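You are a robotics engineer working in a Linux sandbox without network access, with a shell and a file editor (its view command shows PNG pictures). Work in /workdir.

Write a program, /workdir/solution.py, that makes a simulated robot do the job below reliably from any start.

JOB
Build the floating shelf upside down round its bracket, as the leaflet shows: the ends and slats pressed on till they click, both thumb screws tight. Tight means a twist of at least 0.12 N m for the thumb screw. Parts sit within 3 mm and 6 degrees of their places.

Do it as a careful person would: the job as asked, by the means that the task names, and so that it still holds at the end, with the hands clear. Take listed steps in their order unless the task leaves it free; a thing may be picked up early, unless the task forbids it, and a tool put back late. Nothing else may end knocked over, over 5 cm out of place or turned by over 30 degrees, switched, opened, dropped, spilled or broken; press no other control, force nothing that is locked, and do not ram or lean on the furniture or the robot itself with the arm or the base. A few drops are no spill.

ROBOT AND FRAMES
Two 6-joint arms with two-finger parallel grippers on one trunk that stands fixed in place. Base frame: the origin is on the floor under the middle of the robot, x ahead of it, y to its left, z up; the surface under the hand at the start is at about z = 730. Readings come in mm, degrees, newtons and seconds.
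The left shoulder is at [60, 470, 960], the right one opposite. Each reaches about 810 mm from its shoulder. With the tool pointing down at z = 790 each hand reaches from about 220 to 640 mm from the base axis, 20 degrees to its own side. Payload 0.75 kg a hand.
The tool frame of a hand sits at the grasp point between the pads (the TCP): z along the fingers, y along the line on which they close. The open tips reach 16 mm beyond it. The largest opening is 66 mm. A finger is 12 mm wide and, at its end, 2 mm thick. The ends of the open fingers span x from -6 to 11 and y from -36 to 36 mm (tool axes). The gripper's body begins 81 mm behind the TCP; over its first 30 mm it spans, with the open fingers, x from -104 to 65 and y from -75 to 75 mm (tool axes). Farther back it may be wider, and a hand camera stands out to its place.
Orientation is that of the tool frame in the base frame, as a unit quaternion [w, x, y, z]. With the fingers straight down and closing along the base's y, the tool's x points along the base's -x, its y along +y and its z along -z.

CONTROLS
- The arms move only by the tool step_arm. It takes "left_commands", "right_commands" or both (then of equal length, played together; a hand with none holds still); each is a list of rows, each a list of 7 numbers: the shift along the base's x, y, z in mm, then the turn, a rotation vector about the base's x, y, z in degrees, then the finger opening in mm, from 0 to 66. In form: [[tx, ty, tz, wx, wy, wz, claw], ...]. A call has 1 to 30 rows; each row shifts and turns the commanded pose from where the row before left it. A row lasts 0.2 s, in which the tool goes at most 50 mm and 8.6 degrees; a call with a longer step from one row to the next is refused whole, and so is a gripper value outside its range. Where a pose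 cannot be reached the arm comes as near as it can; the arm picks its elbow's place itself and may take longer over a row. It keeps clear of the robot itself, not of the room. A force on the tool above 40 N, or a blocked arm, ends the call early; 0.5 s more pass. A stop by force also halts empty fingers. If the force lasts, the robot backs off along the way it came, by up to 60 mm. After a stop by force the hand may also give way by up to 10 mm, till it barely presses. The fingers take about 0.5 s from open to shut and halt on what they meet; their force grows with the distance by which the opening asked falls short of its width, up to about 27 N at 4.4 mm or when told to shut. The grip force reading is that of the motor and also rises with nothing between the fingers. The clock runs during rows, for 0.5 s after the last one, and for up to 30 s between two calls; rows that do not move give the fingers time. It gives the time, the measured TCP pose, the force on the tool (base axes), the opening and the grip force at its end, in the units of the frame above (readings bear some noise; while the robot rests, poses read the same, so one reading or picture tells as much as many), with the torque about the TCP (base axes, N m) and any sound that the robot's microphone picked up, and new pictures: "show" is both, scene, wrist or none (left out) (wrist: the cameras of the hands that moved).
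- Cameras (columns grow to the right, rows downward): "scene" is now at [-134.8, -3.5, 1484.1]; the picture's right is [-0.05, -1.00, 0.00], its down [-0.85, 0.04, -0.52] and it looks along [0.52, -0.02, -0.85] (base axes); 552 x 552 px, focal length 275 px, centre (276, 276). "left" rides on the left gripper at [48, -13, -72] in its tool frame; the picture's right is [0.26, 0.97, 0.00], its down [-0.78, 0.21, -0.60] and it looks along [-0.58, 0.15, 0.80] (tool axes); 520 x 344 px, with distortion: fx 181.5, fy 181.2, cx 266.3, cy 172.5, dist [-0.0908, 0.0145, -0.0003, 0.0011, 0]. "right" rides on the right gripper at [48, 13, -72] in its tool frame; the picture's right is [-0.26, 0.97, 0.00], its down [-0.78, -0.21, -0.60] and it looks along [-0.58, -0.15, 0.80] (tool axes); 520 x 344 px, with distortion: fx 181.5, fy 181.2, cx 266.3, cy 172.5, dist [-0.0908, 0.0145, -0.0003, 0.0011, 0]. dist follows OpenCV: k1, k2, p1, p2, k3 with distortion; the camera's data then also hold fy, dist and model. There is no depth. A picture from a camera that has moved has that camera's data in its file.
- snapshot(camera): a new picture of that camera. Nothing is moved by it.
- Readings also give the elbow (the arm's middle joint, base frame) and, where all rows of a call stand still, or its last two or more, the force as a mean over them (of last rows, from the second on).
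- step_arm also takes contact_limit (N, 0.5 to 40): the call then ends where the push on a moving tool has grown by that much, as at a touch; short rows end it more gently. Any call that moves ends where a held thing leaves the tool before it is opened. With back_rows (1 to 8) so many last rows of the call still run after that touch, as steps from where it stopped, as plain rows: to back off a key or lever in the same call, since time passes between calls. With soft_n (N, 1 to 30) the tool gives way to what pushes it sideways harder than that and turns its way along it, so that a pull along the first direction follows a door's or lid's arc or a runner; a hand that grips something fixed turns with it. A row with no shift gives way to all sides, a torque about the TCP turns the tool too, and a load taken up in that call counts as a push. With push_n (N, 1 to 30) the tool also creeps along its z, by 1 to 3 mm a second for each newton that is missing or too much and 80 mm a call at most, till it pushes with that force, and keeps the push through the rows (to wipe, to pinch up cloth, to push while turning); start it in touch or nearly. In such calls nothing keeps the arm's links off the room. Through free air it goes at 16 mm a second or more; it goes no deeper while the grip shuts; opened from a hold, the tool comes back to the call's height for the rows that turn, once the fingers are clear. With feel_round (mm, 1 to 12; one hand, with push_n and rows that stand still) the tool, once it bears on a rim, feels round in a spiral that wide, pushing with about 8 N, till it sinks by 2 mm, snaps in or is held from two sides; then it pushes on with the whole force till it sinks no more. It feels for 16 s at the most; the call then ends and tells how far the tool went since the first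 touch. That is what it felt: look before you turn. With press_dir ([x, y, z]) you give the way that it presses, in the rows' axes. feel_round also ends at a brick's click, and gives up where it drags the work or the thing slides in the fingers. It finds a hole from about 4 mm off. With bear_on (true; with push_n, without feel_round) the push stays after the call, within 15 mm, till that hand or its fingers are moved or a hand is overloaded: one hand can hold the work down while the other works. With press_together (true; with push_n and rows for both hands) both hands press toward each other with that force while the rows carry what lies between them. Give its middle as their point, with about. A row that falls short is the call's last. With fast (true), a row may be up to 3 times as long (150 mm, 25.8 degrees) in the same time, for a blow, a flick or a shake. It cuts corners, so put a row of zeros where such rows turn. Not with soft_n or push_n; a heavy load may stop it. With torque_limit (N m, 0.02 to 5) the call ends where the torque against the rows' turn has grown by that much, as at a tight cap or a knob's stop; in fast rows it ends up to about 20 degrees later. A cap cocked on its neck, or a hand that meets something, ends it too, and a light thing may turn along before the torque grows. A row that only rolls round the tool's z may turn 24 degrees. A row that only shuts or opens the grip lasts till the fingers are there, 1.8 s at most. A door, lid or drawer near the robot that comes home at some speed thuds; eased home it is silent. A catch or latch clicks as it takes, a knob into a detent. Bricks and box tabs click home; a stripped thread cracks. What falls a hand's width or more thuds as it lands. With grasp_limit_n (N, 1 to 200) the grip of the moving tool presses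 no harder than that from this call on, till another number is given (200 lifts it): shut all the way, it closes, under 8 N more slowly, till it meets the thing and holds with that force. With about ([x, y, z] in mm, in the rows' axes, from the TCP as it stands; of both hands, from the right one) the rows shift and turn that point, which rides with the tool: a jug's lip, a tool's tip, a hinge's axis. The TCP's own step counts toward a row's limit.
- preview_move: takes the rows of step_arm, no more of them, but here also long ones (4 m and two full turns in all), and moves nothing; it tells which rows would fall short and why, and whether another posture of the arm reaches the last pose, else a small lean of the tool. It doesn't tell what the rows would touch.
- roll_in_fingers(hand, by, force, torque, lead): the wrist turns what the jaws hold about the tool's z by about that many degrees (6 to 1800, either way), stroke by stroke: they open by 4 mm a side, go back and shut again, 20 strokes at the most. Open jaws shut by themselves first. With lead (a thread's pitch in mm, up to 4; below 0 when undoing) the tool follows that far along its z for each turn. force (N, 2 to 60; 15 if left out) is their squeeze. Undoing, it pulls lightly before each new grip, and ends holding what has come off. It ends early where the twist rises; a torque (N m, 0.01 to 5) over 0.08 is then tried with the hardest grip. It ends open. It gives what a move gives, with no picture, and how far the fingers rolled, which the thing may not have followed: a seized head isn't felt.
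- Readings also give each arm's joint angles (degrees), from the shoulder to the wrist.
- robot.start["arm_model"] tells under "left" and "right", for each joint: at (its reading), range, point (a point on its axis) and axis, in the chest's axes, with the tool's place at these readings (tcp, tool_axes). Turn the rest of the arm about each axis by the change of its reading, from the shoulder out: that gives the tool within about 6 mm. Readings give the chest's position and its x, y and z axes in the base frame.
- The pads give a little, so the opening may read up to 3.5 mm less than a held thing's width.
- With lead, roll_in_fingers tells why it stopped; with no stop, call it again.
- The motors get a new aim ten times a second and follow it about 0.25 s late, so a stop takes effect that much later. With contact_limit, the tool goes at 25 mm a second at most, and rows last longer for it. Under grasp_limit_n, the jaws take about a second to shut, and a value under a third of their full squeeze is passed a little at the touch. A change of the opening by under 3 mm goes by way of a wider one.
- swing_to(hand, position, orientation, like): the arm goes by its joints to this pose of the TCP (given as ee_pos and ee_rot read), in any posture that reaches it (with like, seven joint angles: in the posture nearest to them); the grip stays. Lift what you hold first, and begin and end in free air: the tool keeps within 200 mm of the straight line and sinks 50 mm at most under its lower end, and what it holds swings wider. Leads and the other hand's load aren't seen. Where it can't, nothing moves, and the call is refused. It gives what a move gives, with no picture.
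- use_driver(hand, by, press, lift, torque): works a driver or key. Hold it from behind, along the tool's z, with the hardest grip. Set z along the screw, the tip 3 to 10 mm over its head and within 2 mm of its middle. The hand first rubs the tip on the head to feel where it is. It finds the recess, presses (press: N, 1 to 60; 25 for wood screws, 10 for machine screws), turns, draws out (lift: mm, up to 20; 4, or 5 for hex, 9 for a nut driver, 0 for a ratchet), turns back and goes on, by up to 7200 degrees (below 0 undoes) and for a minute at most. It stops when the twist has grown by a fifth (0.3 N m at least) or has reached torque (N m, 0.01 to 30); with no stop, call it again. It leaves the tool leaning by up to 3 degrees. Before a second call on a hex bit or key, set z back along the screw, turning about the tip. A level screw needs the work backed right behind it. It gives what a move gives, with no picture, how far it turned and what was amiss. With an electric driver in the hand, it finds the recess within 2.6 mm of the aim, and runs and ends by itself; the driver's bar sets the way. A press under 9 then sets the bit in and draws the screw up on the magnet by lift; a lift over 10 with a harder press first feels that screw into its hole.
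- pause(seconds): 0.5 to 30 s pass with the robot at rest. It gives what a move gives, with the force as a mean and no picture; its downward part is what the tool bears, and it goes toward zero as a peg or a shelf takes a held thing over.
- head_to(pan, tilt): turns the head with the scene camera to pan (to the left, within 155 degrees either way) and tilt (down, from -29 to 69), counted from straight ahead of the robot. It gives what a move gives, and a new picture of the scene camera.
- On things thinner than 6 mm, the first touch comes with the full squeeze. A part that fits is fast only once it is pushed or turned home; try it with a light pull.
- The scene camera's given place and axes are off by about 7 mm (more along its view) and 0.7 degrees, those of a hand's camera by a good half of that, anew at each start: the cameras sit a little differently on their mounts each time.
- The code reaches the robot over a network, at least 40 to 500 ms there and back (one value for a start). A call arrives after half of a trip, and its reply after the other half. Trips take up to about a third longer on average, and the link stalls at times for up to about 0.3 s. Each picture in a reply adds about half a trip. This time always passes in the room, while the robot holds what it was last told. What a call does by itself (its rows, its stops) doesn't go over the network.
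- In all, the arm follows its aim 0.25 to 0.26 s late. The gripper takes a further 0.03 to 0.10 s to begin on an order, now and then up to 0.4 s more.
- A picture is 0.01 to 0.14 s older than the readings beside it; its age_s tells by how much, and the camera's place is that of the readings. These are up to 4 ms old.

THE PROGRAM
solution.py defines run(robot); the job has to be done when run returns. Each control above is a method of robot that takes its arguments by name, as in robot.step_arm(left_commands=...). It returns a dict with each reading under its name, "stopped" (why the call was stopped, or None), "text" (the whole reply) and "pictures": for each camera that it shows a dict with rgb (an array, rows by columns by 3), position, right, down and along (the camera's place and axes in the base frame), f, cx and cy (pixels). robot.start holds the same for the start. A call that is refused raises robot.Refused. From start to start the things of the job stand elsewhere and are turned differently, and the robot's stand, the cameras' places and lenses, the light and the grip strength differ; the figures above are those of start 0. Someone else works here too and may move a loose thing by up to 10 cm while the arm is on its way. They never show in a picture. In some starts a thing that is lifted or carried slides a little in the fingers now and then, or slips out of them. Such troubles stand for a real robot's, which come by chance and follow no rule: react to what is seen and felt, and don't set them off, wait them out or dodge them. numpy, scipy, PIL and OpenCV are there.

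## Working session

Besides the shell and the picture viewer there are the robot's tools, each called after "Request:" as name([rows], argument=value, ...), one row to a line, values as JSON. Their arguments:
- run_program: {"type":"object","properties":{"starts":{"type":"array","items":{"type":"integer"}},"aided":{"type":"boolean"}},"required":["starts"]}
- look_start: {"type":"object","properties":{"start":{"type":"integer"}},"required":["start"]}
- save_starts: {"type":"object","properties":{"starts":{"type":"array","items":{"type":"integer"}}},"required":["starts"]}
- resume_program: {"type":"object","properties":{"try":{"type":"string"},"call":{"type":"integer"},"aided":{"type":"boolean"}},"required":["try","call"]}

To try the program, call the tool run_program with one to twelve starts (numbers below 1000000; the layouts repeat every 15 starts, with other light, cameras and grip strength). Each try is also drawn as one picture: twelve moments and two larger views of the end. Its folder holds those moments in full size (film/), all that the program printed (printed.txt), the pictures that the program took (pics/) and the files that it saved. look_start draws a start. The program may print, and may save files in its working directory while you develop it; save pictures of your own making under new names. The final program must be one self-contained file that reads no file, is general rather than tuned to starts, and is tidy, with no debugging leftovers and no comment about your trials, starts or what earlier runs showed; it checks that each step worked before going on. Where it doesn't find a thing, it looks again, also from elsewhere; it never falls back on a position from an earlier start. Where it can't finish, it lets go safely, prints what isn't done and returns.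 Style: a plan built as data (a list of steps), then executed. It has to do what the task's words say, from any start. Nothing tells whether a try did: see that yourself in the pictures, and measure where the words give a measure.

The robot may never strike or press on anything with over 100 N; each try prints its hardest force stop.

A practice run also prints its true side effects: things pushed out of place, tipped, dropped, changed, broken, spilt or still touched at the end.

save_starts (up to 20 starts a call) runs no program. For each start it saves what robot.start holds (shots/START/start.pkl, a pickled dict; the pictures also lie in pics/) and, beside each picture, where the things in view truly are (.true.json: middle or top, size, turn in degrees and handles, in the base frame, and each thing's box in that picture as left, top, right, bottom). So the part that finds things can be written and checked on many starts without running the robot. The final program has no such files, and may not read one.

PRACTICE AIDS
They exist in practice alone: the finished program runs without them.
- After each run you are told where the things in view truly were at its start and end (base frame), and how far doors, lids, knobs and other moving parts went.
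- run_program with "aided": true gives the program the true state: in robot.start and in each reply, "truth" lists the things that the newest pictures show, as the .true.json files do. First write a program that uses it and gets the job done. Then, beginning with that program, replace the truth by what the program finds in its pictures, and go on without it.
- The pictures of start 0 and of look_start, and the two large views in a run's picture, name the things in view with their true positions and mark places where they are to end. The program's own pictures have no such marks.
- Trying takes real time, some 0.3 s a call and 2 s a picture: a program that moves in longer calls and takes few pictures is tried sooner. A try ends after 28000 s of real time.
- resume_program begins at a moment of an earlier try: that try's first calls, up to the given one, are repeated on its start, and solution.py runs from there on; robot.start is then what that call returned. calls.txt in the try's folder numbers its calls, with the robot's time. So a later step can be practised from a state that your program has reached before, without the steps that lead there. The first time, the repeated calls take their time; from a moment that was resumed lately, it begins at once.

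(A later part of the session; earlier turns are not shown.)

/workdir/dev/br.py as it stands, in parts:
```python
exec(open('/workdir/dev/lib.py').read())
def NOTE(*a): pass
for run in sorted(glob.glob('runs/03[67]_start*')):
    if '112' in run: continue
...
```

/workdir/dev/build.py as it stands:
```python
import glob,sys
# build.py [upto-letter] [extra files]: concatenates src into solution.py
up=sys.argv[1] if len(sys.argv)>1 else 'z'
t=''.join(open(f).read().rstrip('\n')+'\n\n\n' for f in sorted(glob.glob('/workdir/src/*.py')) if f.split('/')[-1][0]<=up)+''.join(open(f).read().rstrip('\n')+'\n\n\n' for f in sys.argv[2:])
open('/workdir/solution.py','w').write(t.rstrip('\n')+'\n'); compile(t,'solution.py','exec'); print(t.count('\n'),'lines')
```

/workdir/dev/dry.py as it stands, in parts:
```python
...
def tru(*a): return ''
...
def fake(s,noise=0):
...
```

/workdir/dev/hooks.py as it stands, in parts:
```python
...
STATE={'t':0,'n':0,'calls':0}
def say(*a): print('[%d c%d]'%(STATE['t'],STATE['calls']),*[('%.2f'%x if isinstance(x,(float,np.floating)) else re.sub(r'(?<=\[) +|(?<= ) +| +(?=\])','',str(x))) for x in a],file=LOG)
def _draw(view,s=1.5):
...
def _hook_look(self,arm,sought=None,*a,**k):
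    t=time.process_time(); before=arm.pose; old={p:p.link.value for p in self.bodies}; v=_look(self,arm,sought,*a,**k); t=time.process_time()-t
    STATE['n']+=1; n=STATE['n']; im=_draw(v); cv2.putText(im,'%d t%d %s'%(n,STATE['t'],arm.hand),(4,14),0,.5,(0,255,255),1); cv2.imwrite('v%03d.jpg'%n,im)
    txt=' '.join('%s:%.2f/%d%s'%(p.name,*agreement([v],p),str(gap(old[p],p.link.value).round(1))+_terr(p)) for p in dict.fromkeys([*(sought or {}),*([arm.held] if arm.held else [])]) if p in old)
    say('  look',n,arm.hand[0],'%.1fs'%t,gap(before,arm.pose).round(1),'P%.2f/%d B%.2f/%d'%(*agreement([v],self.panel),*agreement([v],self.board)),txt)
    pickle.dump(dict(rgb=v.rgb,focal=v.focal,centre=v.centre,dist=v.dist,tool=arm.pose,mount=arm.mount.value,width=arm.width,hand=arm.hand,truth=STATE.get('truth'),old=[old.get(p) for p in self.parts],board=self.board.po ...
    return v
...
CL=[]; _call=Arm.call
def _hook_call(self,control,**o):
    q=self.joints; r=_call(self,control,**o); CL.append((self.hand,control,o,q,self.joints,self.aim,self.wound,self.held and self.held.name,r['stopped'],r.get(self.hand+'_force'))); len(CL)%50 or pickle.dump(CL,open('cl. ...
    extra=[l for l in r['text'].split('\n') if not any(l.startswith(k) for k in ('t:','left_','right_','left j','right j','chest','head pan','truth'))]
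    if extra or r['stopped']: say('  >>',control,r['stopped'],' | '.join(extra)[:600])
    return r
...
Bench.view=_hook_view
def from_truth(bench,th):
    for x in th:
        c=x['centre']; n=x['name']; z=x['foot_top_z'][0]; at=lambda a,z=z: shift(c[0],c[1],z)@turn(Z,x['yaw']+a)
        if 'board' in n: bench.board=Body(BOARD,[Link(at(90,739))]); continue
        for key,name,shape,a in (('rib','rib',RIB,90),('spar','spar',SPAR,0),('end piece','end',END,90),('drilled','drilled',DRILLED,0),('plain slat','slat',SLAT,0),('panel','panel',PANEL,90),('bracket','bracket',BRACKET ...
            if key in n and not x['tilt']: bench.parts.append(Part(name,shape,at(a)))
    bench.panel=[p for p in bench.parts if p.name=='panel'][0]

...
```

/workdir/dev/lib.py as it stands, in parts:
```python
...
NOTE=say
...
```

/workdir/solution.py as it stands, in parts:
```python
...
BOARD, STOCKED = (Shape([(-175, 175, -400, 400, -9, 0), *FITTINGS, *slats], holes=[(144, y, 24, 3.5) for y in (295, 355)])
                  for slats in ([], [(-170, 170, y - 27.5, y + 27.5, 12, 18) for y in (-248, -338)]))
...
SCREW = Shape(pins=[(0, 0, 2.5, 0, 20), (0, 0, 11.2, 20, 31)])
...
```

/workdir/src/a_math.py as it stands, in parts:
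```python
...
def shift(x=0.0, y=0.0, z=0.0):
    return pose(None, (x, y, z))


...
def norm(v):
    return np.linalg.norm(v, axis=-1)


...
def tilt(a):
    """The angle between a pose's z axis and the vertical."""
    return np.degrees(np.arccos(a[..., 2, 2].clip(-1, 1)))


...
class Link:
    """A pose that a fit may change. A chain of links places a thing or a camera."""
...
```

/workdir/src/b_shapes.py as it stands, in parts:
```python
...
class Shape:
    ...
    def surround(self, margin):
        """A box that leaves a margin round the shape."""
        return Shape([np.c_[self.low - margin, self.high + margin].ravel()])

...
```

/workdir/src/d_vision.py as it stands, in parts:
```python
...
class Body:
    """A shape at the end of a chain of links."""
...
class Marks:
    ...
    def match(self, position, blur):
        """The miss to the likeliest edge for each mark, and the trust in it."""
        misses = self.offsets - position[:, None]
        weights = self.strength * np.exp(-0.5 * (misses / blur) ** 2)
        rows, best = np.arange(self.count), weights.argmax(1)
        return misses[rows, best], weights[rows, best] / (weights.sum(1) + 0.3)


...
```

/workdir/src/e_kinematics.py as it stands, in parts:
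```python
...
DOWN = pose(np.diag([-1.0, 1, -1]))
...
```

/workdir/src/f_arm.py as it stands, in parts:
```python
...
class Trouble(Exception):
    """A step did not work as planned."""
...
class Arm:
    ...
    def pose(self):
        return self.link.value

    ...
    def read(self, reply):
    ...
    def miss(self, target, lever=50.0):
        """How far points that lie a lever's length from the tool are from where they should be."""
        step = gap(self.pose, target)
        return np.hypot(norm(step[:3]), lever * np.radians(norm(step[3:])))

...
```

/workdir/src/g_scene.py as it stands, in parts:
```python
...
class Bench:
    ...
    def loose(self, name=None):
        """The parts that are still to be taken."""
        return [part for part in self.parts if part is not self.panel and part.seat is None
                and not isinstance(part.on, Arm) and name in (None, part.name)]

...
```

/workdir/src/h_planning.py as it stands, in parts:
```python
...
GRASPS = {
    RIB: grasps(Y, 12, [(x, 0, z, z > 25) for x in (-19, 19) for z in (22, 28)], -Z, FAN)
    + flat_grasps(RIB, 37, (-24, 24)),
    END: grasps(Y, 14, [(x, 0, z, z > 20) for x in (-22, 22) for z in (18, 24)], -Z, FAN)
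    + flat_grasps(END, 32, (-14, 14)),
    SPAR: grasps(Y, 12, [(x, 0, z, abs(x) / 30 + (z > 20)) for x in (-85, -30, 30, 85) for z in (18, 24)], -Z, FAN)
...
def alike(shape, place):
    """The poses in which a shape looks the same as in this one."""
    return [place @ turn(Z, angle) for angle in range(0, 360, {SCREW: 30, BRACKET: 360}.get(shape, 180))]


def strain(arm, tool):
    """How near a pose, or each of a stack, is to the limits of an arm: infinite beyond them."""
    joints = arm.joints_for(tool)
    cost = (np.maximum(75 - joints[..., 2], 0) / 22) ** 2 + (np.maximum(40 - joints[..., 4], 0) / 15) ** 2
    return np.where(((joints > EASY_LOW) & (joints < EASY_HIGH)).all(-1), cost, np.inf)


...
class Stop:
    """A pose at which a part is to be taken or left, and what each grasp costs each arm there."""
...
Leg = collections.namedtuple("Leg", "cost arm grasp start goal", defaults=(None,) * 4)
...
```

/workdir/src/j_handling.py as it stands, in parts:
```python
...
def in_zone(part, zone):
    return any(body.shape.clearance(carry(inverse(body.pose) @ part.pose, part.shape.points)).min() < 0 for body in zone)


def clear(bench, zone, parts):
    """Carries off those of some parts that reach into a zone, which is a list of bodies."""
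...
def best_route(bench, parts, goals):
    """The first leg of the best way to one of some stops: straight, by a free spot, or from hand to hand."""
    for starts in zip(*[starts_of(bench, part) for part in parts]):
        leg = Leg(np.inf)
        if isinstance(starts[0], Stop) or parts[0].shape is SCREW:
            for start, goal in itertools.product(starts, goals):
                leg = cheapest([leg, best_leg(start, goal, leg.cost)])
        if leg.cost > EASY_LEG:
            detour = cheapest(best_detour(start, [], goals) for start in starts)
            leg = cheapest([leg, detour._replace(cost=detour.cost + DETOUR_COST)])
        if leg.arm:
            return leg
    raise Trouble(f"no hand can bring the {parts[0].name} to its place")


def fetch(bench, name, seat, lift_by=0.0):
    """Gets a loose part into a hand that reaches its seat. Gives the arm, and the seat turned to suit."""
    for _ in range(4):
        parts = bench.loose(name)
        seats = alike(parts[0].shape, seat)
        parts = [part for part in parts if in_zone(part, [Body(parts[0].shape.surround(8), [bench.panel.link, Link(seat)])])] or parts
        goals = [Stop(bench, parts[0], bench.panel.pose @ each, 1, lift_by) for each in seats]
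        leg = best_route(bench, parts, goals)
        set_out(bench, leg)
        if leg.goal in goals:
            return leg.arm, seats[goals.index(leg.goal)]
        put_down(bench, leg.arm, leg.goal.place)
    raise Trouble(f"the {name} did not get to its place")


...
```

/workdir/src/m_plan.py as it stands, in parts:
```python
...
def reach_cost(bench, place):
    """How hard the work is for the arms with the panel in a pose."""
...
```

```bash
        say('finish', bites, arm.torque, arm.width)
        arm.grip(KNOB_OPENING)
        arm.roll_to(-STROKE)
        return bites


def tighten(bench, step):
    winder, idle = Winder(bench, bench.part_in(step.seat)), 0
    winder.approach()
    if winder.depth > THREAD_END - 2 and not winder.screw.turned:
        winder.restart()
    for _ in range(20):
        winder.screw.turned = True
        if winder.stroke():
            winder.measure(1)
            winder.screw.fast = winder.depth > THREAD_END - 2 and winder.finish()
        idle = idle + 1 if winder.depth > THREAD_END - 1 else 0
        if winder.screw.fast or idle > 5:
            break
    winder.arm.glide(moved(winder.arm.pose, 45 * Z), 6)
    winder.arm.grip(FULL_OPENING)
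    if not winder.screw.fast:
        winder.screw.turned = False
        raise Trouble("the thumb screw did not get tight")
E
cat > src/m_plan.py <<'E'
# ---------------------------------------------------------------- the plan

PANEL_X, TRIES = 16.0, 5


def reach_cost(bench, place):
    """How hard the work is for the arms with the panel in a pose."""
    total, bush_costs = 0, []
    for step in PLAN:
        if step.act is fit:
            part = next(part for part in bench.kit if part.name == step.name)
            own = [grasp.cost for grasp in GRASPS[part.shape]]
            costs = np.min([Stop(bench, part, place @ seat, 1).costs + own for seat in alike(part.shape, step.seat)], (0, 2))
            total += costs.min()
            bush_costs += [costs.sum()] * (part.shape is SCREW)
        elif step.act is tighten:
            tools = np.array(alike(SCREW, place @ step.seat @ shift(z=20) @ DOWN))
            total += 2 * min(strain(arm, tools).min() for arm in bench.arms)
    return total + min(bush_costs)


def lane_to(bench, target, part):
    """What must be free of a part for the panel to slide to a pose, and for the hands to work there."""
    margin = {END: 16, SCREW: 16, BRACKET: 1}.get(part.shape, 4)
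    return [Body(PANEL.surround(margin), [Link(between(bench.panel.pose, target, share))]) for share in (0, 0.5, 1)]


def panel_target(bench):
    """Where on the board the panel is best reached, with the fewest things in its way."""
    options = [bench.board.pose @ shift(PANEL_X, y) for y in range(-35, 36, 5)]
    costs = [reach_cost(bench, place) + 1.5 * sum(in_zone(part, lane_to(bench, place, part)) for part in bench.loose())
             for place in options]
    say('targets', np.round(costs, 1))
    return options[np.argmin(costs)]


def panel_is_near(bench, _):
    if bench.target is None:
        return False
    begun = any(part.seat is not None for part in bench.kit)
    miss = gap(bench.target, bench.panel.pose)
    return any(part.shape is SLAT and part.fast for part in bench.kit) or (
        norm(miss[:2]) < (25 if begun else 9) and abs(miss[5]) < (10 if begun else 4))


def bring_panel(bench, _):
    if bench.target is None:
        bench.target = panel_target(bench)
    for part in bench.loose():
        clear(bench, lane_to(bench, bench.target, part), [part])
    drag(bench, bench.target)


def fit(bench, step):
    """Brings a part to its seat and seats it."""
    arm, seat = fetch(bench, step.name, step.seat, step.lift)
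    job = Seating(bench, arm, seat)
    step.how(job)
    job.part.link.value, job.part.seat = job.seat, step.seat


def is_fitted(bench, step):
    return bench.part_in(step.seat) is not None


def is_tight(bench, step):
    return is_fitted(bench, step) and bench.part_in(step.seat).fast


Step = collections.namedtuple("Step", "what act done name seat how lift", defaults=(None, None, None, 0.0))
ACROSS = turn(Z, 90)
BUSHES = {"right": shift(-32, ARMS[0], 48), "left": shift(-32, ARMS[1], 48)}
PLAN = [
    Step("find the board and the panel", lambda bench, _: get_bearings(bench), lambda bench, _: bench.surveyed),
    Step("find the parts", lambda bench, _: find_missing(bench), lambda bench, _: not bench.missing()),
    Step("slide the panel within reach of both hands", bring_panel, panel_is_near),
    *[Step(f"set the {side} rib in its groove", fit, is_fitted, "rib", shift(-4, y, 5), seat_rib)
      for side, y in zip(("right", "middle", "left"), GROOVES)],
    Step("set the spar across the ribs", fit, is_fitted, "spar", shift(-4, 0, 10) @ ACROSS, seat_spar),
    *[Step(f"press the {side} end on", fit, is_fitted, "end", shift(-4, y, 10), seat_end)
      for side, y in zip(("right", "left"), DOWELS)],
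    Step("slide the bracket through the spar", fit, is_fitted, "bracket", shift(-8.5, 0, 10.3), seat_bracket),
    *[Step(f"press the {name} on", fit, is_fitted, name, shift(x, 0, 42) @ ACROSS, seat_slat, 7.0)
      for name, x in (("plain slat", 24), ("drilled slat", -32))],
    *[step for side, seat in BUSHES.items() for step in (
        Step(f"put the {side} thumb screw in", fit, is_fitted, "thumb screw", seat, seat_screw, -THREAD_START),
        Step(f"tighten the {side} thumb screw", tighten, is_tight, "thumb screw", seat))],
]


def free_hand(bench, arm):
    """Gets a hand empty and clear after some trouble. A part that it still holds is put back."""
    part = arm.held
    arm.send([], rest=3)
    if part and not holds(arm, part.grasp.width):
        arm.held = None
        part.lose()
    if arm.held and part is not bench.panel and part.refuge is not None:
        refuge, part.refuge = part.refuge, None
        if arm.pose[2, 3] < BOARD_Z + 100:
            lift(bench, arm)
        put_down(bench, arm, refuge)
    elif arm.pose[2, 3] < BOARD_Z + 90 or arm.held:
        let_go(bench, arm)


def recover(bench):
    """Frees the hands. One that has come up to the other's part draws back first."""
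    for arm in sorted(bench.arms, key=lambda arm: arm.held is not None):
        for _ in range(3):
            try:
                if not arm.held and norm((arm.pose - arm.other.pose)[:3, 3]) < 2 * STAND_OFF:
                    arm.grip(arm.width + 16)
                    arm.glide(arm.pose @ shift(z=-STAND_OFF / 2), 8)
                    park(bench, arm)
                free_hand(bench, arm)
                break
            except Trouble as trouble:
                print("While freeing a hand:", trouble)
    arm.opening = FULL_OPENING


def next_step(bench):
    for part in bench.loose():
        if part.absences > 1:
            say('ABSENT', part.name)
            part.lose()
    return next((step for step in PLAN if not step.done(bench, step)), None)


def run(robot):
    bench, tries = Bench(robot), collections.Counter()
    while (step := next_step(bench)) and tries[step.what] < TRIES:
        say('STEP', step.what)
        try:
            step.act(bench, step)
        except Trouble as trouble:
            print(f"Could not {step.what}: {trouble}")
            say('TROUBLE', step.what, trouble)
            tries[step.what] += 1
            recover(bench)
    for arm in bench.arms:
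        try:
            park(bench, arm)
        except Trouble as trouble:
            print("While clearing the hands:", trouble)
    undone = [step.what for step in PLAN if not step.done(bench, step)]
    print("Not done: " + "; ".join(undone) if undone else "The shelf is built, and both thumb screws are tight.")
E
python - <<'E'
import os; os.chdir('/workdir')
def sub(f,a,b,n=1):
    t=open('src/'+f).read(); assert t.count(a)>=1,(f,a); open('src/'+f,'w').write(t.replace(a,b) if n==0 else t.replace(a,b,n))
sub('g_scene.py',"self.robot, self.random, self.surveyed = robot, np.random.default_rng(0), False","self.robot, self.random, self.surveyed, self.target = robot, np.random.default_rng(0), False, None")
sub('g_scene.py',"self.found, self.seat, self.fast, self.absences = False, None, False, 0","self.found, self.seat, self.fast, self.turned, self.absences = False, None, False, False, 0")
sub('k_seating.py','''on the panel

''','''on the panel

MOUTH = -51.5

''')
sub('k_seating.py','''
    def settle(self):
        self.part.link.value = self.seat
''','')
E
cat > dev/dry.py <<'E'
exec(open('/workdir/dev/lib.py').read())
import json
def tru(*a): return ''
def true_part_pose(x):
    n=x['name']; c=np.array(x['centre'],float); nm,sh=[(a,b) for a,b,_ in KIT if a in n][0]
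    R=turn(Z,x['yaw']+(90 if sh in (RIB,END,PANEL,BRACKET) else 0))
    if x['tilt']:
        if sh is SCREW: R=turn(Z,TILTWAY(c))@turn(Y,x['tilt'])
        elif sh is BRACKET: R=R@turn(Y,x['tilt'])
        else: R=R@turn(X,90)
    return nm,shift(*c)@R@shift(*-(sh.low+sh.high)/2)
def fake(s,noise=0):
    f=glob.glob(f'shots/{s}/**/*scene*.true.json',recursive=True)
    th=json.load(open(f[0])); th=th if isinstance(th,list) else th.get('things',th)
    st=pickle.load(open(f'shots/{s}/start.pkl','rb'))
    class R: start=st
    b=Bench(R); bd=[x for x in th if 'board' in x['name']][0]; b.board.put(shift(*bd['centre'][:2],739)@turn(Z,bd['yaw']+90))
    global TILTWAY
    TILTWAY=lambda c: 0 if c[0]-bd['centre'][0]>170 else 90
    for x in th:
        if any(a in x['name'] for a,*_ in KIT):
            nm,P=true_part_pose(x); b.missing(nm)[0].put(P)
    b.surveyed=True; return b
LEGS=[]
def set_out(bench,leg):
    part=leg.start.part; x=''
    if isinstance(leg.start,Passing):
        _,given,place=leg.start.ways[bench.arms.index(leg.arm),GRASPS[part.shape].index(leg.grasp)]
        x='PASS'; say(leg.arm.other.joints_for(place@given.pose),leg.arm.joints_for(place@leg.grasp.pose),hands_apart(given.pose,given.width,leg.grasp.pose,leg.grasp.width+16))
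    LEGS.append('%s%s:%s%.0f'%(x,part.name[0],leg.arm.hand[0].upper(),leg.cost)); leg.arm.held=part
def put_down(bench,arm,place):
    LEGS[-1]+='>(%d,%d)'%tuple(carry(inverse(bench.board.pose),place[:3,3])[:2]); arm.held.put(place); arm.held=None
def drag(bench,t):
    leg=best_leg(Stop(bench,bench.panel,bench.panel.pose),Stop(bench,bench.panel,t,lift=80)); LEGS.append('DRAG%d:%.0f'%(round(gap(bench.board.pose,t)[1]),leg.cost)); bench.panel.put(t)
if __name__=='__main__':
  for s in [int(a) for a in sys.argv[1:] if a[0]!='-']:
    b=fake(s); t=time.process_time(); LEGS.clear()
    try:
        while (step:=next_step(b)):
            if step.act is fit:
                arm,seat=fetch(b,step.name,step.seat,step.lift); p=arm.held; arm.held=None; p.put(b.panel.pose@seat@shift(z=-20*(p.shape is SCREW)),b.panel); p.seat=step.seat; p.fast=True
            else: step.act(b,step)
    except Trouble as e: LEGS.append('TROUBLE '+str(e))
    print(s,'%.0fs'%(time.process_time()-t),*LEGS,flush=True)
E
(timeout 560 python dev/dry.py 0 1 2 3 4 5 6 7 > /tmp/d1.txt 2>&1 &  timeout 560 python dev/dry.py 8 9 10 11 12 13 14 > /tmp/d2.txt 2>&1; wait); cat /tmp/d1.txt /tmp/d2.txt
```

```text
0 27s t:L4>(144,295) DRAG10:3 r:L5>(-112,32) r:R1 r:L3 r:L1 s:L3 e:L5>(-112,0) e:R1 e:L1 b:R2 p:R2 d:R1 t:L5 t:L1
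1 22s r:L2>(-112,0) t:L2>(144,295) DRAG-10:3 r:R1 r:L1 r:L1 s:L2 e:L5>(-112,16) e:R1 e:L1 b:L2 p:R5 d:R3 t:L2 t:L1
2 28s t:L3>(144,355) DRAG-35:6 r:L5>(-112,0) r:R1 r:L4 r:L2 s:L4 e:L5>(-112,0) e:R1 e:L1 b:R2 p:R4 d:R6 t:L7 t:L2
3 14s r:L2>(-112,0) DRAG-35:6 r:R1 r:L4 r:L2 s:L5 e:L5>(-112,16) e:R1 e:L1 b:R2 p:R4 d:R6 t:L6 TROUBLE no hand can bring the thumb screw to its place
4 53s e:L2>(-64,192) DRAG-35:6 r:L5>(-112,16) r:R1 r:L4 r:L2 PASSs:L23>(112,160) s:L4 e:L4>(-112,16) e:R1 e:L1 b:R2 p:R4 d:R6 t:L6 t:L2
5 45s r:L2>(-112,0) DRAG-35:6 r:R1 r:L4 PASSr:R16>(-112,16) r:L2 s:L5 e:L5>(-112,0) e:R1 e:L1 b:R2 p:R4 d:R6 t:L6 t:L2
6 31s DRAG35:4 r:L5>(-112,32) r:R1 r:L5>(-112,32) r:R1 r:L2 s:L5 e:L6>(-112,192) e:R2 e:L1 b:R2 p:R3 d:R2 t:L5>(-16,144) t:R2 t:L1
7 55s b:R5>(-104,27) DRAG35:4 r:L5>(-112,64) r:R1 r:L6>(-112,32) r:R1 r:L2 s:L5 e:L5>(-112,32) e:R1 e:L1 b:R2 p:R3 d:R2 t:L6>(-16,144) t:R2 TROUBLE no hand can bring the thumb screw to its place
8 51s t:L6>(144,295) DRAG-35:3 r:L5>(-96,176) r:R1 r:L5>(-112,176) r:R1 r:L5>(-160,304) r:R2 s:R5 e:L5>(-112,224) e:R1 e:L3 b:R2 p:R1 d:R7 t:L8>(-15,74) t:R1 t:L5
9 13s e:R2>(-112,-16) DRAG35:2 r:R2 r:L5 r:L2 s:L4 e:R1 e:L1 b:R2 p:R2 d:R1 t:L6>(-16,144) t:R2 t:L2
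10 31s b:R6>(-104,-27) DRAG-35:6 r:L5>(-112,0) r:R1 r:L4 r:L2 s:L5 e:L5>(-112,-16) e:R1 e:L1 b:R2 p:R4 d:R6 t:R2 PASSt:R11
11 39s DRAG35:2 r:L5>(-112,16) r:R1 r:L5 r:L2 s:L4 e:L5>(-160,240) e:R1 e:L1 b:R2 p:R2 d:R1 t:L7 PASSt:R9
12 20s DRAG5:5 r:L5>(-112,32) r:R1 r:L5>(-112,32) r:R1 r:L2 s:L5 e:L5>(-112,0) e:R1 e:L1 b:R2 p:R4 d:R2 t:L7 t:L1
13 27s s:L4>(0,256) DRAG35:4 r:R1 r:L5>(-112,192) r:R1 r:L2 s:L6 e:L6>(-96,192) e:R2 e:L1 b:R2 p:R3 d:R2 t:L6>(-16,144) t:R2 t:L2
14 43s e:L2>(-16,288) t:L2>(144,355) DRAG10:3 r:L5>(-112,32) r:R1 r:L3 PASSr:R17>(-112,0) r:L1 s:L3 e:L5>(-112,0) e:R1 e:L1 b:R2 p:R2 d:R1 t:L5 t:L1
```

```bash
cd /workdir && export OMP_NUM_THREADS=1 OPENBLAS_NUM_THREADS=1 && sed -i 's/TILTWAY=lambda c: 0 if c\[0\]-bd\[.centre.\]\[0\]>170 else 90/TILTWAY=lambda c: 180 if c[0]-bd["centre"][0]>170 else 270/' dev/dry.py && cat > dev/t.py <<'E'
__name__='x'
exec(open('/workdir/dev/dry.py').read())
for s in (0,1,2,6,8,9,12):
    b=fake(s); print(s,b.board.pose[:2,3])
    for y in (-35,-20,0,20,35):
        place=b.board.pose@shift(16,y); o=[]
        for step in PLAN:
            if step.act is fit:
                part=next(p for p in b.kit if p.name==step.name); own=[g.cost for g in GRASPS[part.shape]]
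                c=np.min([Stop(b,part,place@seat,1).costs+own for seat in alike(part.shape,step.seat)],(0,2)); o.append('%s%.1f'%(step.name[0],c.min()) if part.shape is not SCREW else 't(%.1f,%.1f)'%tuple(c))
            elif step.act is tighten:
                tools=np.array(alike(SCREW,place@step.seat@shift(z=20)@DOWN)); o.append('T%.1f'%min(strain(a,tools).min() for a in b.arms))
        print('   ',y,*o,'%.1f'%reach_cost(b,place))
E
python dev/t.py; python dev/dry.py 3 5 7
```

```text
0 [425. -50.]
    -35 r0.0 r0.0 r0.4 s1.0 e0.0 e0.0 b1.3 p0.2 d0.0 t(inf,0.0) T0.0 t(0.3,0.9) T1.1 6.6
    -20 r0.0 r0.1 r0.6 s1.0 e0.0 e0.0 b1.3 p0.4 d0.1 t(5.7,0.0) T0.0 t(0.2,0.9) T0.6 6.1
    0 r0.0 r0.2 r0.6 s1.1 e0.0 e0.0 b1.3 p0.5 d0.1 t(5.1,0.0) T0.0 t(0.2,1.1) T0.2 5.7
    20 r0.0 r0.4 r0.4 s1.2 e0.0 e0.0 b1.4 p0.8 d0.2 t(3.3,0.0) T0.0 t(0.0,1.5) T0.0 5.9
    35 r0.1 r0.6 r0.2 s1.3 e0.0 e0.0 b1.4 p1.1 d0.4 t(2.7,0.0) T0.0 t(0.0,2.1) T0.0 7.1
1 [425.  50.]
    -35 r0.2 r0.6 r0.1 s1.3 e0.0 e0.0 b1.4 p1.1 d0.4 t(2.1,0.0) T0.0 t(0.0,2.7) T0.0 7.1
    -20 r0.4 r0.4 r0.0 s1.2 e0.0 e0.0 b1.4 p0.8 d0.2 t(1.5,0.0) T0.0 t(0.0,3.3) T0.0 5.9
    0 r0.6 r0.2 r0.0 s1.1 e0.0 e0.0 b1.3 p0.5 d0.1 t(1.1,0.2) T0.2 t(0.0,5.1) T0.0 5.7
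    20 r0.6 r0.1 r0.0 s1.0 e0.0 e0.0 b1.3 p0.4 d0.1 t(0.9,0.2) T0.6 t(0.0,5.7) T0.0 6.1
    35 r0.4 r0.0 r0.0 s1.0 e0.0 e0.0 b1.3 p0.2 d0.0 t(0.9,0.3) T1.1 t(0.0,inf) T0.0 6.6
2 [475.   0.]
    -35 r0.1 r0.8 r1.0 s1.6 e0.0 e0.0 b1.5 p2.7 d0.6 t(5.4,0.0) T0.0 t(0.2,2.3) T0.9 13.0
    -20 r0.3 r1.1 r0.7 s1.9 e0.0 e0.0 b1.7 p3.4 d0.9 t(4.7,0.0) T0.0 t(0.2,2.7) T0.5 14.2
    0 r0.5 r1.7 r0.5 s2.1 e0.0 e0.0 b1.8 p4.5 d1.4 t(3.4,0.2) T0.2 t(0.2,3.4) T0.2 17.1
    20 r0.7 r1.1 r0.3 s1.9 e0.0 e0.0 b1.7 p3.4 d0.9 t(2.7,0.2) T0.5 t(0.0,4.7) T0.0 14.2
    35 r1.0 r0.8 r0.1 s1.6 e0.0 e0.0 b1.5 p2.7 d0.6 t(2.3,0.2) T0.9 t(0.0,5.4) T0.0 13.0
6 [ 475. -100.]
    -35 r0.0 r0.0 r0.3 s1.0 e0.0 e0.9 b1.3 p0.4 d0.0 t(inf,0.0) T0.0 t(1.0,0.5) Tinf inf
    -20 r0.0 r0.1 r0.5 s1.1 e0.0 e0.6 b1.3 p0.5 d0.1 t(inf,0.0) T0.0 t(1.0,0.9) Tinf inf
    0 r0.0 r0.1 r0.7 s1.1 e0.0 e0.4 b1.3 p0.7 d0.1 t(inf,0.0) T0.0 t(0.9,1.0) Tinf inf
    20 r0.0 r0.3 r1.1 s1.2 e0.0 e0.2 b1.4 p1.0 d0.2 t(inf,0.0) T0.0 t(0.5,1.2) Tinf inf
    35 r0.1 r0.4 r1.5 s1.4 e0.0 e0.1 b1.4 p1.4 d0.3 t(inf,0.0) T0.0 t(0.3,1.6) T2.3 13.5
8 [ 475. -150.]
    -35 r0.0 r0.0 r0.1 s1.0 e0.0 e1.0 b1.3 p0.1 d0.0 t(inf,0.0) T0.0 t(2.3,0.2) T0.9 8.1
    -20 r0.0 r0.0 r0.1 s1.0 e0.0 e1.4 b1.3 p0.1 d0.0 t(inf,0.0) T0.0 t(2.0,0.3) T1.4 9.4
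    0 r0.0 r0.0 r0.2 s1.0 e0.0 e1.2 b1.3 p0.2 d0.0 t(inf,0.0) T0.0 t(1.4,0.4) T2.7 11.5
    20 r0.0 r0.1 r0.4 s1.0 e0.0 e0.8 b1.3 p0.4 d0.0 t(inf,0.0) T0.0 t(1.0,0.7) Tinf inf
    35 r0.0 r0.1 r0.5 s1.1 e0.0 e0.6 b1.3 p0.5 d0.1 t(inf,0.0) T0.0 t(0.9,0.9) Tinf inf
9 [ 425. -100.]
    -35 r0.0 r0.0 r0.1 s1.0 e0.0 e0.4 b1.3 p0.0 d0.0 t(inf,0.0) T0.0 t(0.9,0.3) T1.1 6.3
    -20 r0.0 r0.0 r0.1 s1.0 e0.0 e0.2 b1.3 p0.1 d0.0 t(inf,0.0) T0.0 t(0.5,0.3) T1.8 7.5
    0 r0.0 r0.0 r0.2 s1.0 e0.0 e0.1 b1.3 p0.1 d0.0 t(inf,0.0) T0.0 t(0.3,0.5) T1.8 7.6
    20 r0.0 r0.0 r0.5 s1.0 e0.0 e0.0 b1.3 p0.3 d0.0 t(inf,0.0) T0.0 t(0.2,0.9) T0.9 6.3
    35 r0.0 r0.1 r0.7 s1.1 e0.0 e0.0 b1.3 p0.4 d0.1 t(5.5,0.0) T0.0 t(0.2,1.0) T0.5 6.1
12 [475. -50.]
    -35 r0.0 r0.2 r1.0 s1.2 e0.0 e0.2 b1.3 p0.9 d0.2 t(inf,0.0) T0.0 t(0.5,1.0) Tinf inf
    -20 r0.1 r0.4 r1.4 s1.3 e0.0 e0.1 b1.4 p1.3 d0.3 t(inf,0.0) T0.0 t(0.4,1.4) T2.7 13.8
    0 r0.1 r0.6 r1.4 s1.5 e0.0 e0.1 b1.5 p1.9 d0.5 t(inf,0.0) T0.0 t(0.3,2.0) T1.4 12.9
    20 r0.2 r0.9 r0.9 s1.7 e0.0 e0.0 b1.6 p3.0 d0.7 t(5.3,0.0) T0.0 t(0.2,2.4) T0.7 13.4
    35 r0.3 r1.2 r0.6 s1.9 e0.0 e0.0 b1.7 p3.7 d1.0 t(4.4,0.1) T0.1 t(0.2,2.8) T0.4 14.7
3 22s r:L2>(-112,0) DRAG-35:6 r:R1 r:L4 r:L2 s:L5 e:L5>(-112,16) e:R1 e:L1 b:R2 p:R4 d:R6 t:L6 t:L2
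5 64s r:L2>(-112,0) DRAG-35:6 r:R1 r:L4 PASSr:R16>(-112,16) r:L2 s:L5 e:L5>(-112,0) e:R1 e:L1 b:R2 p:R4 d:R6 t:L6 t:L2
7 57s b:R5>(-104,27) DRAG35:4 r:L5>(-112,64) r:R1 r:L6>(-112,32) r:R1 r:L2 s:L5 e:L5>(-112,32) e:R1 e:L1 b:R2 p:R3 d:R2 t:L6>(-16,144) t:R2 t:L6
```

```bash
cd /workdir && df -h . | tail -1; du -sh runs; ls runs/037_start110 | head -30 | tr '\n' ' '; ls runs/037_start110/pics | head; ls runs/037_start110/pics | wc -l; ls runs/025_start12/pics | wc -l; ls runs/025_start12/v*.pkl | wc -l; head -5 runs/037_start110/calls.txt | cut -c1-200; grep -h "stopped\|>>" runs/03[345]*/dev.txt | cut -c1-220 | sort | uniq | head -8
```

```text
/dev/vda        252G  3.1G   79G   4% /
1.7G	runs
calls.txt dev.txt film film.png pics printed.txt solution.py v001.jpg v001.pkl v002.jpg v002.pkl v003.jpg v003.pkl v004.jpg v004.pkl v005.jpg v005.pkl v006.jpg v006.pkl v007.jpg v007.pkl v008.jpg v008.pkl v009.jpg v009.pkl v010.jpg v010.pkl v011.jpg v011.pkl v012.jpg 000_left.json
000_left.png
000_right.json
000_right.png
000_scene.json
000_scene.png
006_scene.json
006_scene.png
011_left.json
011_left.png
56
202
92
1 2.6 s step_arm
2 3.8 s swing_to
3 7.3 s step_arm
4 8.5 s swing_to
5 8.9 s snapshot
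 raise Trouble(f"the {self.hand} arm was stopped: {self.reply['stopped']}")
<run_path>.Trouble: the left arm was stopped: stopped in row 3 (left hand): the held thing left the tool; the commanded pose is now the measured one
[764 c311]  >> step_arm stopped in row 3 (left hand): the torque grew by the amount asked; the commanded pose is now the measured one stopped in row 3 (left hand): the torque grew by the amount asked; the commanded pose 
[768 c314]  >> step_arm stopped in row 4 (left hand): the torque grew by the amount asked; the commanded pose is now the measured one stopped in row 4 (left hand): the torque grew by the amount asked; the commanded pose 
[773 c317]  >> step_arm stopped in row 3 (left hand): the held thing left the tool; the commanded pose is now the measured one stopped in row 3 (left hand): the held thing left the tool; the commanded pose is now the mea
[773 c474]  >> roll_in_fingers the arm has no room for the strokes fingers rolled: 161.0 | strokes: 4 | stopped: the arm has no room for the strokes
[786 c327]  >> step_arm stopped in row 4 (left hand): the torque grew by the amount asked; the commanded pose is now the measured one stopped in row 4 (left hand): the torque grew by the amount asked; the commanded pose 
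[790 c330]  >> step_arm stopped in row 3 (left hand): the torque grew by the amount asked; the commanded pose is now the measured one stopped in row 3 (left hand): the torque grew by the amount asked; the commanded pose 
```

```bash
cd /workdir && export OMP_NUM_THREADS=1 OPENBLAS_NUM_THREADS=1 && python - <<'E'
def sub(f,a,b,n=1):
    t=open(f).read(); assert t.count(a)>=1,(f,a); open(f,'w').write(t.replace(a,b) if n==0 else t.replace(a,b,n))
sub('src/m_plan.py','range(-35, 36, 5)','range(-30, 61, 5)')
sub('src/m_plan.py','''norm(miss[:2]) < (25 if begun else 9) and abs(miss[5]) < (10 if begun else 4))''','''norm(miss[:2]) < (18 if begun else 9) and abs(miss[5]) < (8 if begun else 4))''')
sub('src/m_plan.py','''        except Trouble as trouble:
            print(f"Could not {step.what}: {trouble}")
            say('TROUBLE', step.what, trouble)''','''        except Exception as trouble:
            print(f"Could not {step.what}: {trouble}")
            say('TROUBLE', step.what, trouble, '' if isinstance(trouble, Trouble) else traceback.format_exc())''')
sub('src/m_plan.py','''            except Trouble as trouble:
                print("While freeing a hand:", trouble)''','''            except Exception as trouble:
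                print("While freeing a hand:", trouble)
                say('TROUBLE2', trouble, '' if isinstance(trouble, Trouble) else traceback.format_exc())''')
sub('src/j_handling.py','''        parts = bench.loose(name)
        seats = alike(parts[0].shape, seat)
        parts = [part for part in parts if in_zone(part, [Body(parts[0].shape.surround(8), [bench.panel.link, Link(seat)])])] or parts
        goals = [Stop(bench, parts[0], bench.panel.pose @ each, 1, lift_by) for each in seats]
        leg = best_route(bench, parts, goals)
''','''        parts = bench.loose(name)
        seats, zone = alike(parts[0].shape, seat), [Body(parts[0].shape.surround(8), [bench.panel.link, Link(seat)])]
        clear(bench, zone, [part for part in bench.loose() if part.name != name])
        first = [part for part in parts if in_zone(part, zone)] or [part for part in parts if tilt(part.pose) > 60]
        for group in (first[:1], parts):
            goals = [Stop(bench, (group or parts)[0], bench.panel.pose @ each, 1, lift_by) for each in seats]
            if (leg := best_route(bench, group, goals)).arm:
                break
        else:
            raise Trouble(f"no hand can bring the {name} to its place")
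''')
sub('src/j_handling.py','''        if leg.arm:
            return leg
    raise Trouble(f"no hand can bring the {parts[0].name} to its place")''','''        if leg.arm:
            return leg
    return Leg(np.inf)''')
sub('dev/hooks.py',"def say(*a): print(","def NOTE(*a): pass\ndef say(*a): print(")
t=open('dev/hooks.py').read(); i=t.index('def from_truth'); j=t.index('def tru(')
t=t[:i]+t[j:]
t=t.replace("stocked=self.board.shape is STOCKED,","")
t=t.replace("old=[old.get(p) for p in self.parts],","old=[old.get(p) for p in self.parts],")
t=t.replace("    say('  look',n,","    txt+=''.join(' ABS:%s%d'%(p.name[:4],p.absences) for p in self.loose() if p.absences)\n    say('  look',n,")
t=t.replace("if extra or r['stopped']: say('  >>',control,r['stopped'],' | '.join(extra)[:600])","if extra or r['stopped']: say('  >>',control,' | '.join(extra)[:300])")
t=t.replace("len(CL)%50 or","len(CL)%200 or")
t+='''
_run=run
def run(robot):
    t=time.process_time()
    try: _run(robot)
    except Exception: say('CRASH',traceback.format_exc())
    say('END cpu',time.process_time()-t)
'''
open('dev/hooks.py','w').write(t)
E
cat > dev/sum.py <<'E'
import sys,glob,re
# sum.py RUN [starts] : compact story of each try
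for d in sorted(glob.glob(f'/workdir/runs/{int(sys.argv[1]):03d}_start*'),key=lambda d:int(d.split('start')[-1])):
    s=int(d.split('start')[-1])
    if len(sys.argv)>2 and str(s) not in sys.argv[2:]: continue
    L=open(d+'/dev.txt').read().split('\n'); out=[]; n=0
    for l in L:
        m=re.match(r'\[(\d+) c(\d+)\] +(\S+) ?(.*)',l)
        if not m:
            if 'Error' in l: out.append('!!'+l[:150])
            continue
        t,c,k,r=m.groups()
        if k=='look': n=int(r.split()[0])
        if k=='STEP':
            w=r.split(); out.append({'find':'F','slide':'P' if 'panel' in r else 'B','set':'r' if 'rib in' in r else 'S','press':'e' if ' end ' in r else 's','put':'t','tighten':'T'}[w[0]]+t)
        if k in('TROUBLE','TROUBLE2','CRASH','ABSENT'): out.append('\n    <<%s t%s v%d %s>>'%(k,t,n,r[-110:].strip()))
        if k=='END': out.append('END%s %s'%(t,r))
    print(s,'L%d'%(s%15),*out)
    print('    =>',open(d+'/printed.txt').read().strip().split('\n')[-1][:150] if glob.glob(d+'/printed.txt') else 'running')
E
python dev/dry.py 2 6 10 13; python dev/build.py z dev/hooks.py
```

```text
2 41s t:L3>(144,355) DRAG40:6 r:L3 r:L1 r:L1 s:L2 e:L5>(-112,16) e:R1 e:L1 b:L2 p:R11>(-144,0) p:L6 d:R5 t:L4 t:L2
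6 38s DRAG35:4 r:L5>(-112,32) r:R1 r:L5>(-112,32) r:R1 r:L2 s:L5 e:L6>(-112,192) e:R2 e:L1 b:R2 p:R3 d:R2 t:L5>(-16,144) t:R2 t:L1
10 43s b:R6>(-104,-27) DRAG35:6 r:L3 r:L1 r:L1 s:L4 e:L5>(-112,-32) e:R1 e:L1 b:L2 TROUBLE no hand can bring the plain slat to its place
13 35s s:L5>(32,272) DRAG55:4 r:R1 r:L5>(-144,240) r:R2 r:L2 s:L5 e:L6>(-96,192) e:R2 e:L1 b:R2 p:R4 d:R2 t:L7 t:L2
2417 lines
```

```bash
cd /workdir; ls; ls src dev; wc -l src/*.py; df -h /workdir | tail -1
```

```text
dev
pics
runs
shots
solution.py
src
src_old1
start0
dev:
base0.py
br.py
build.py
common.py
det.py
dry.py
fing0.py
fing1.py
fing2.py
geo0.py
geo1.py
geo2.py
geo3.py
hooks.py
id0.py
id1.py
k_a.pkl
k_b.pkl
kin0.py
kin1.py
kin2.py
kin3.py
lay.py
lib.py
mont.py
mounts.pkl
ov0.py
p004.pkl
show0.py
sum.py
t.py
x1.py
x10.py
x11.py
x12.py
x13.py
x14.py
x15.py
x16.py
x17.py
x18.py
x19.py
x2.py
x20.py
x21.py
x22.py
x3.py
x4.py
x5.py
x6.py
x7.py
x8.py
x9.py

src:
a_math.py
b_shapes.py
c_parts.py
d_vision.py
e_kinematics.py
f_arm.py
g_scene.py
h_planning.py
i1_finding.py
i2_looking.py
j_handling.py
k_seating.py
m_plan.py
   115 src/a_math.py
   126 src/b_shapes.py
    40 src/c_parts.py
   245 src/d_vision.py
    61 src/e_kinematics.py
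   190 src/f_arm.py
   165 src/g_scene.py
   285 src/h_planning.py
   256 src/i1_finding.py
   135 src/i2_looking.py
   201 src/j_handling.py
   374 src/k_seating.py
   149 src/m_plan.py
  2342 total
/dev/vda        252G  3.1G   79G   4% /
```

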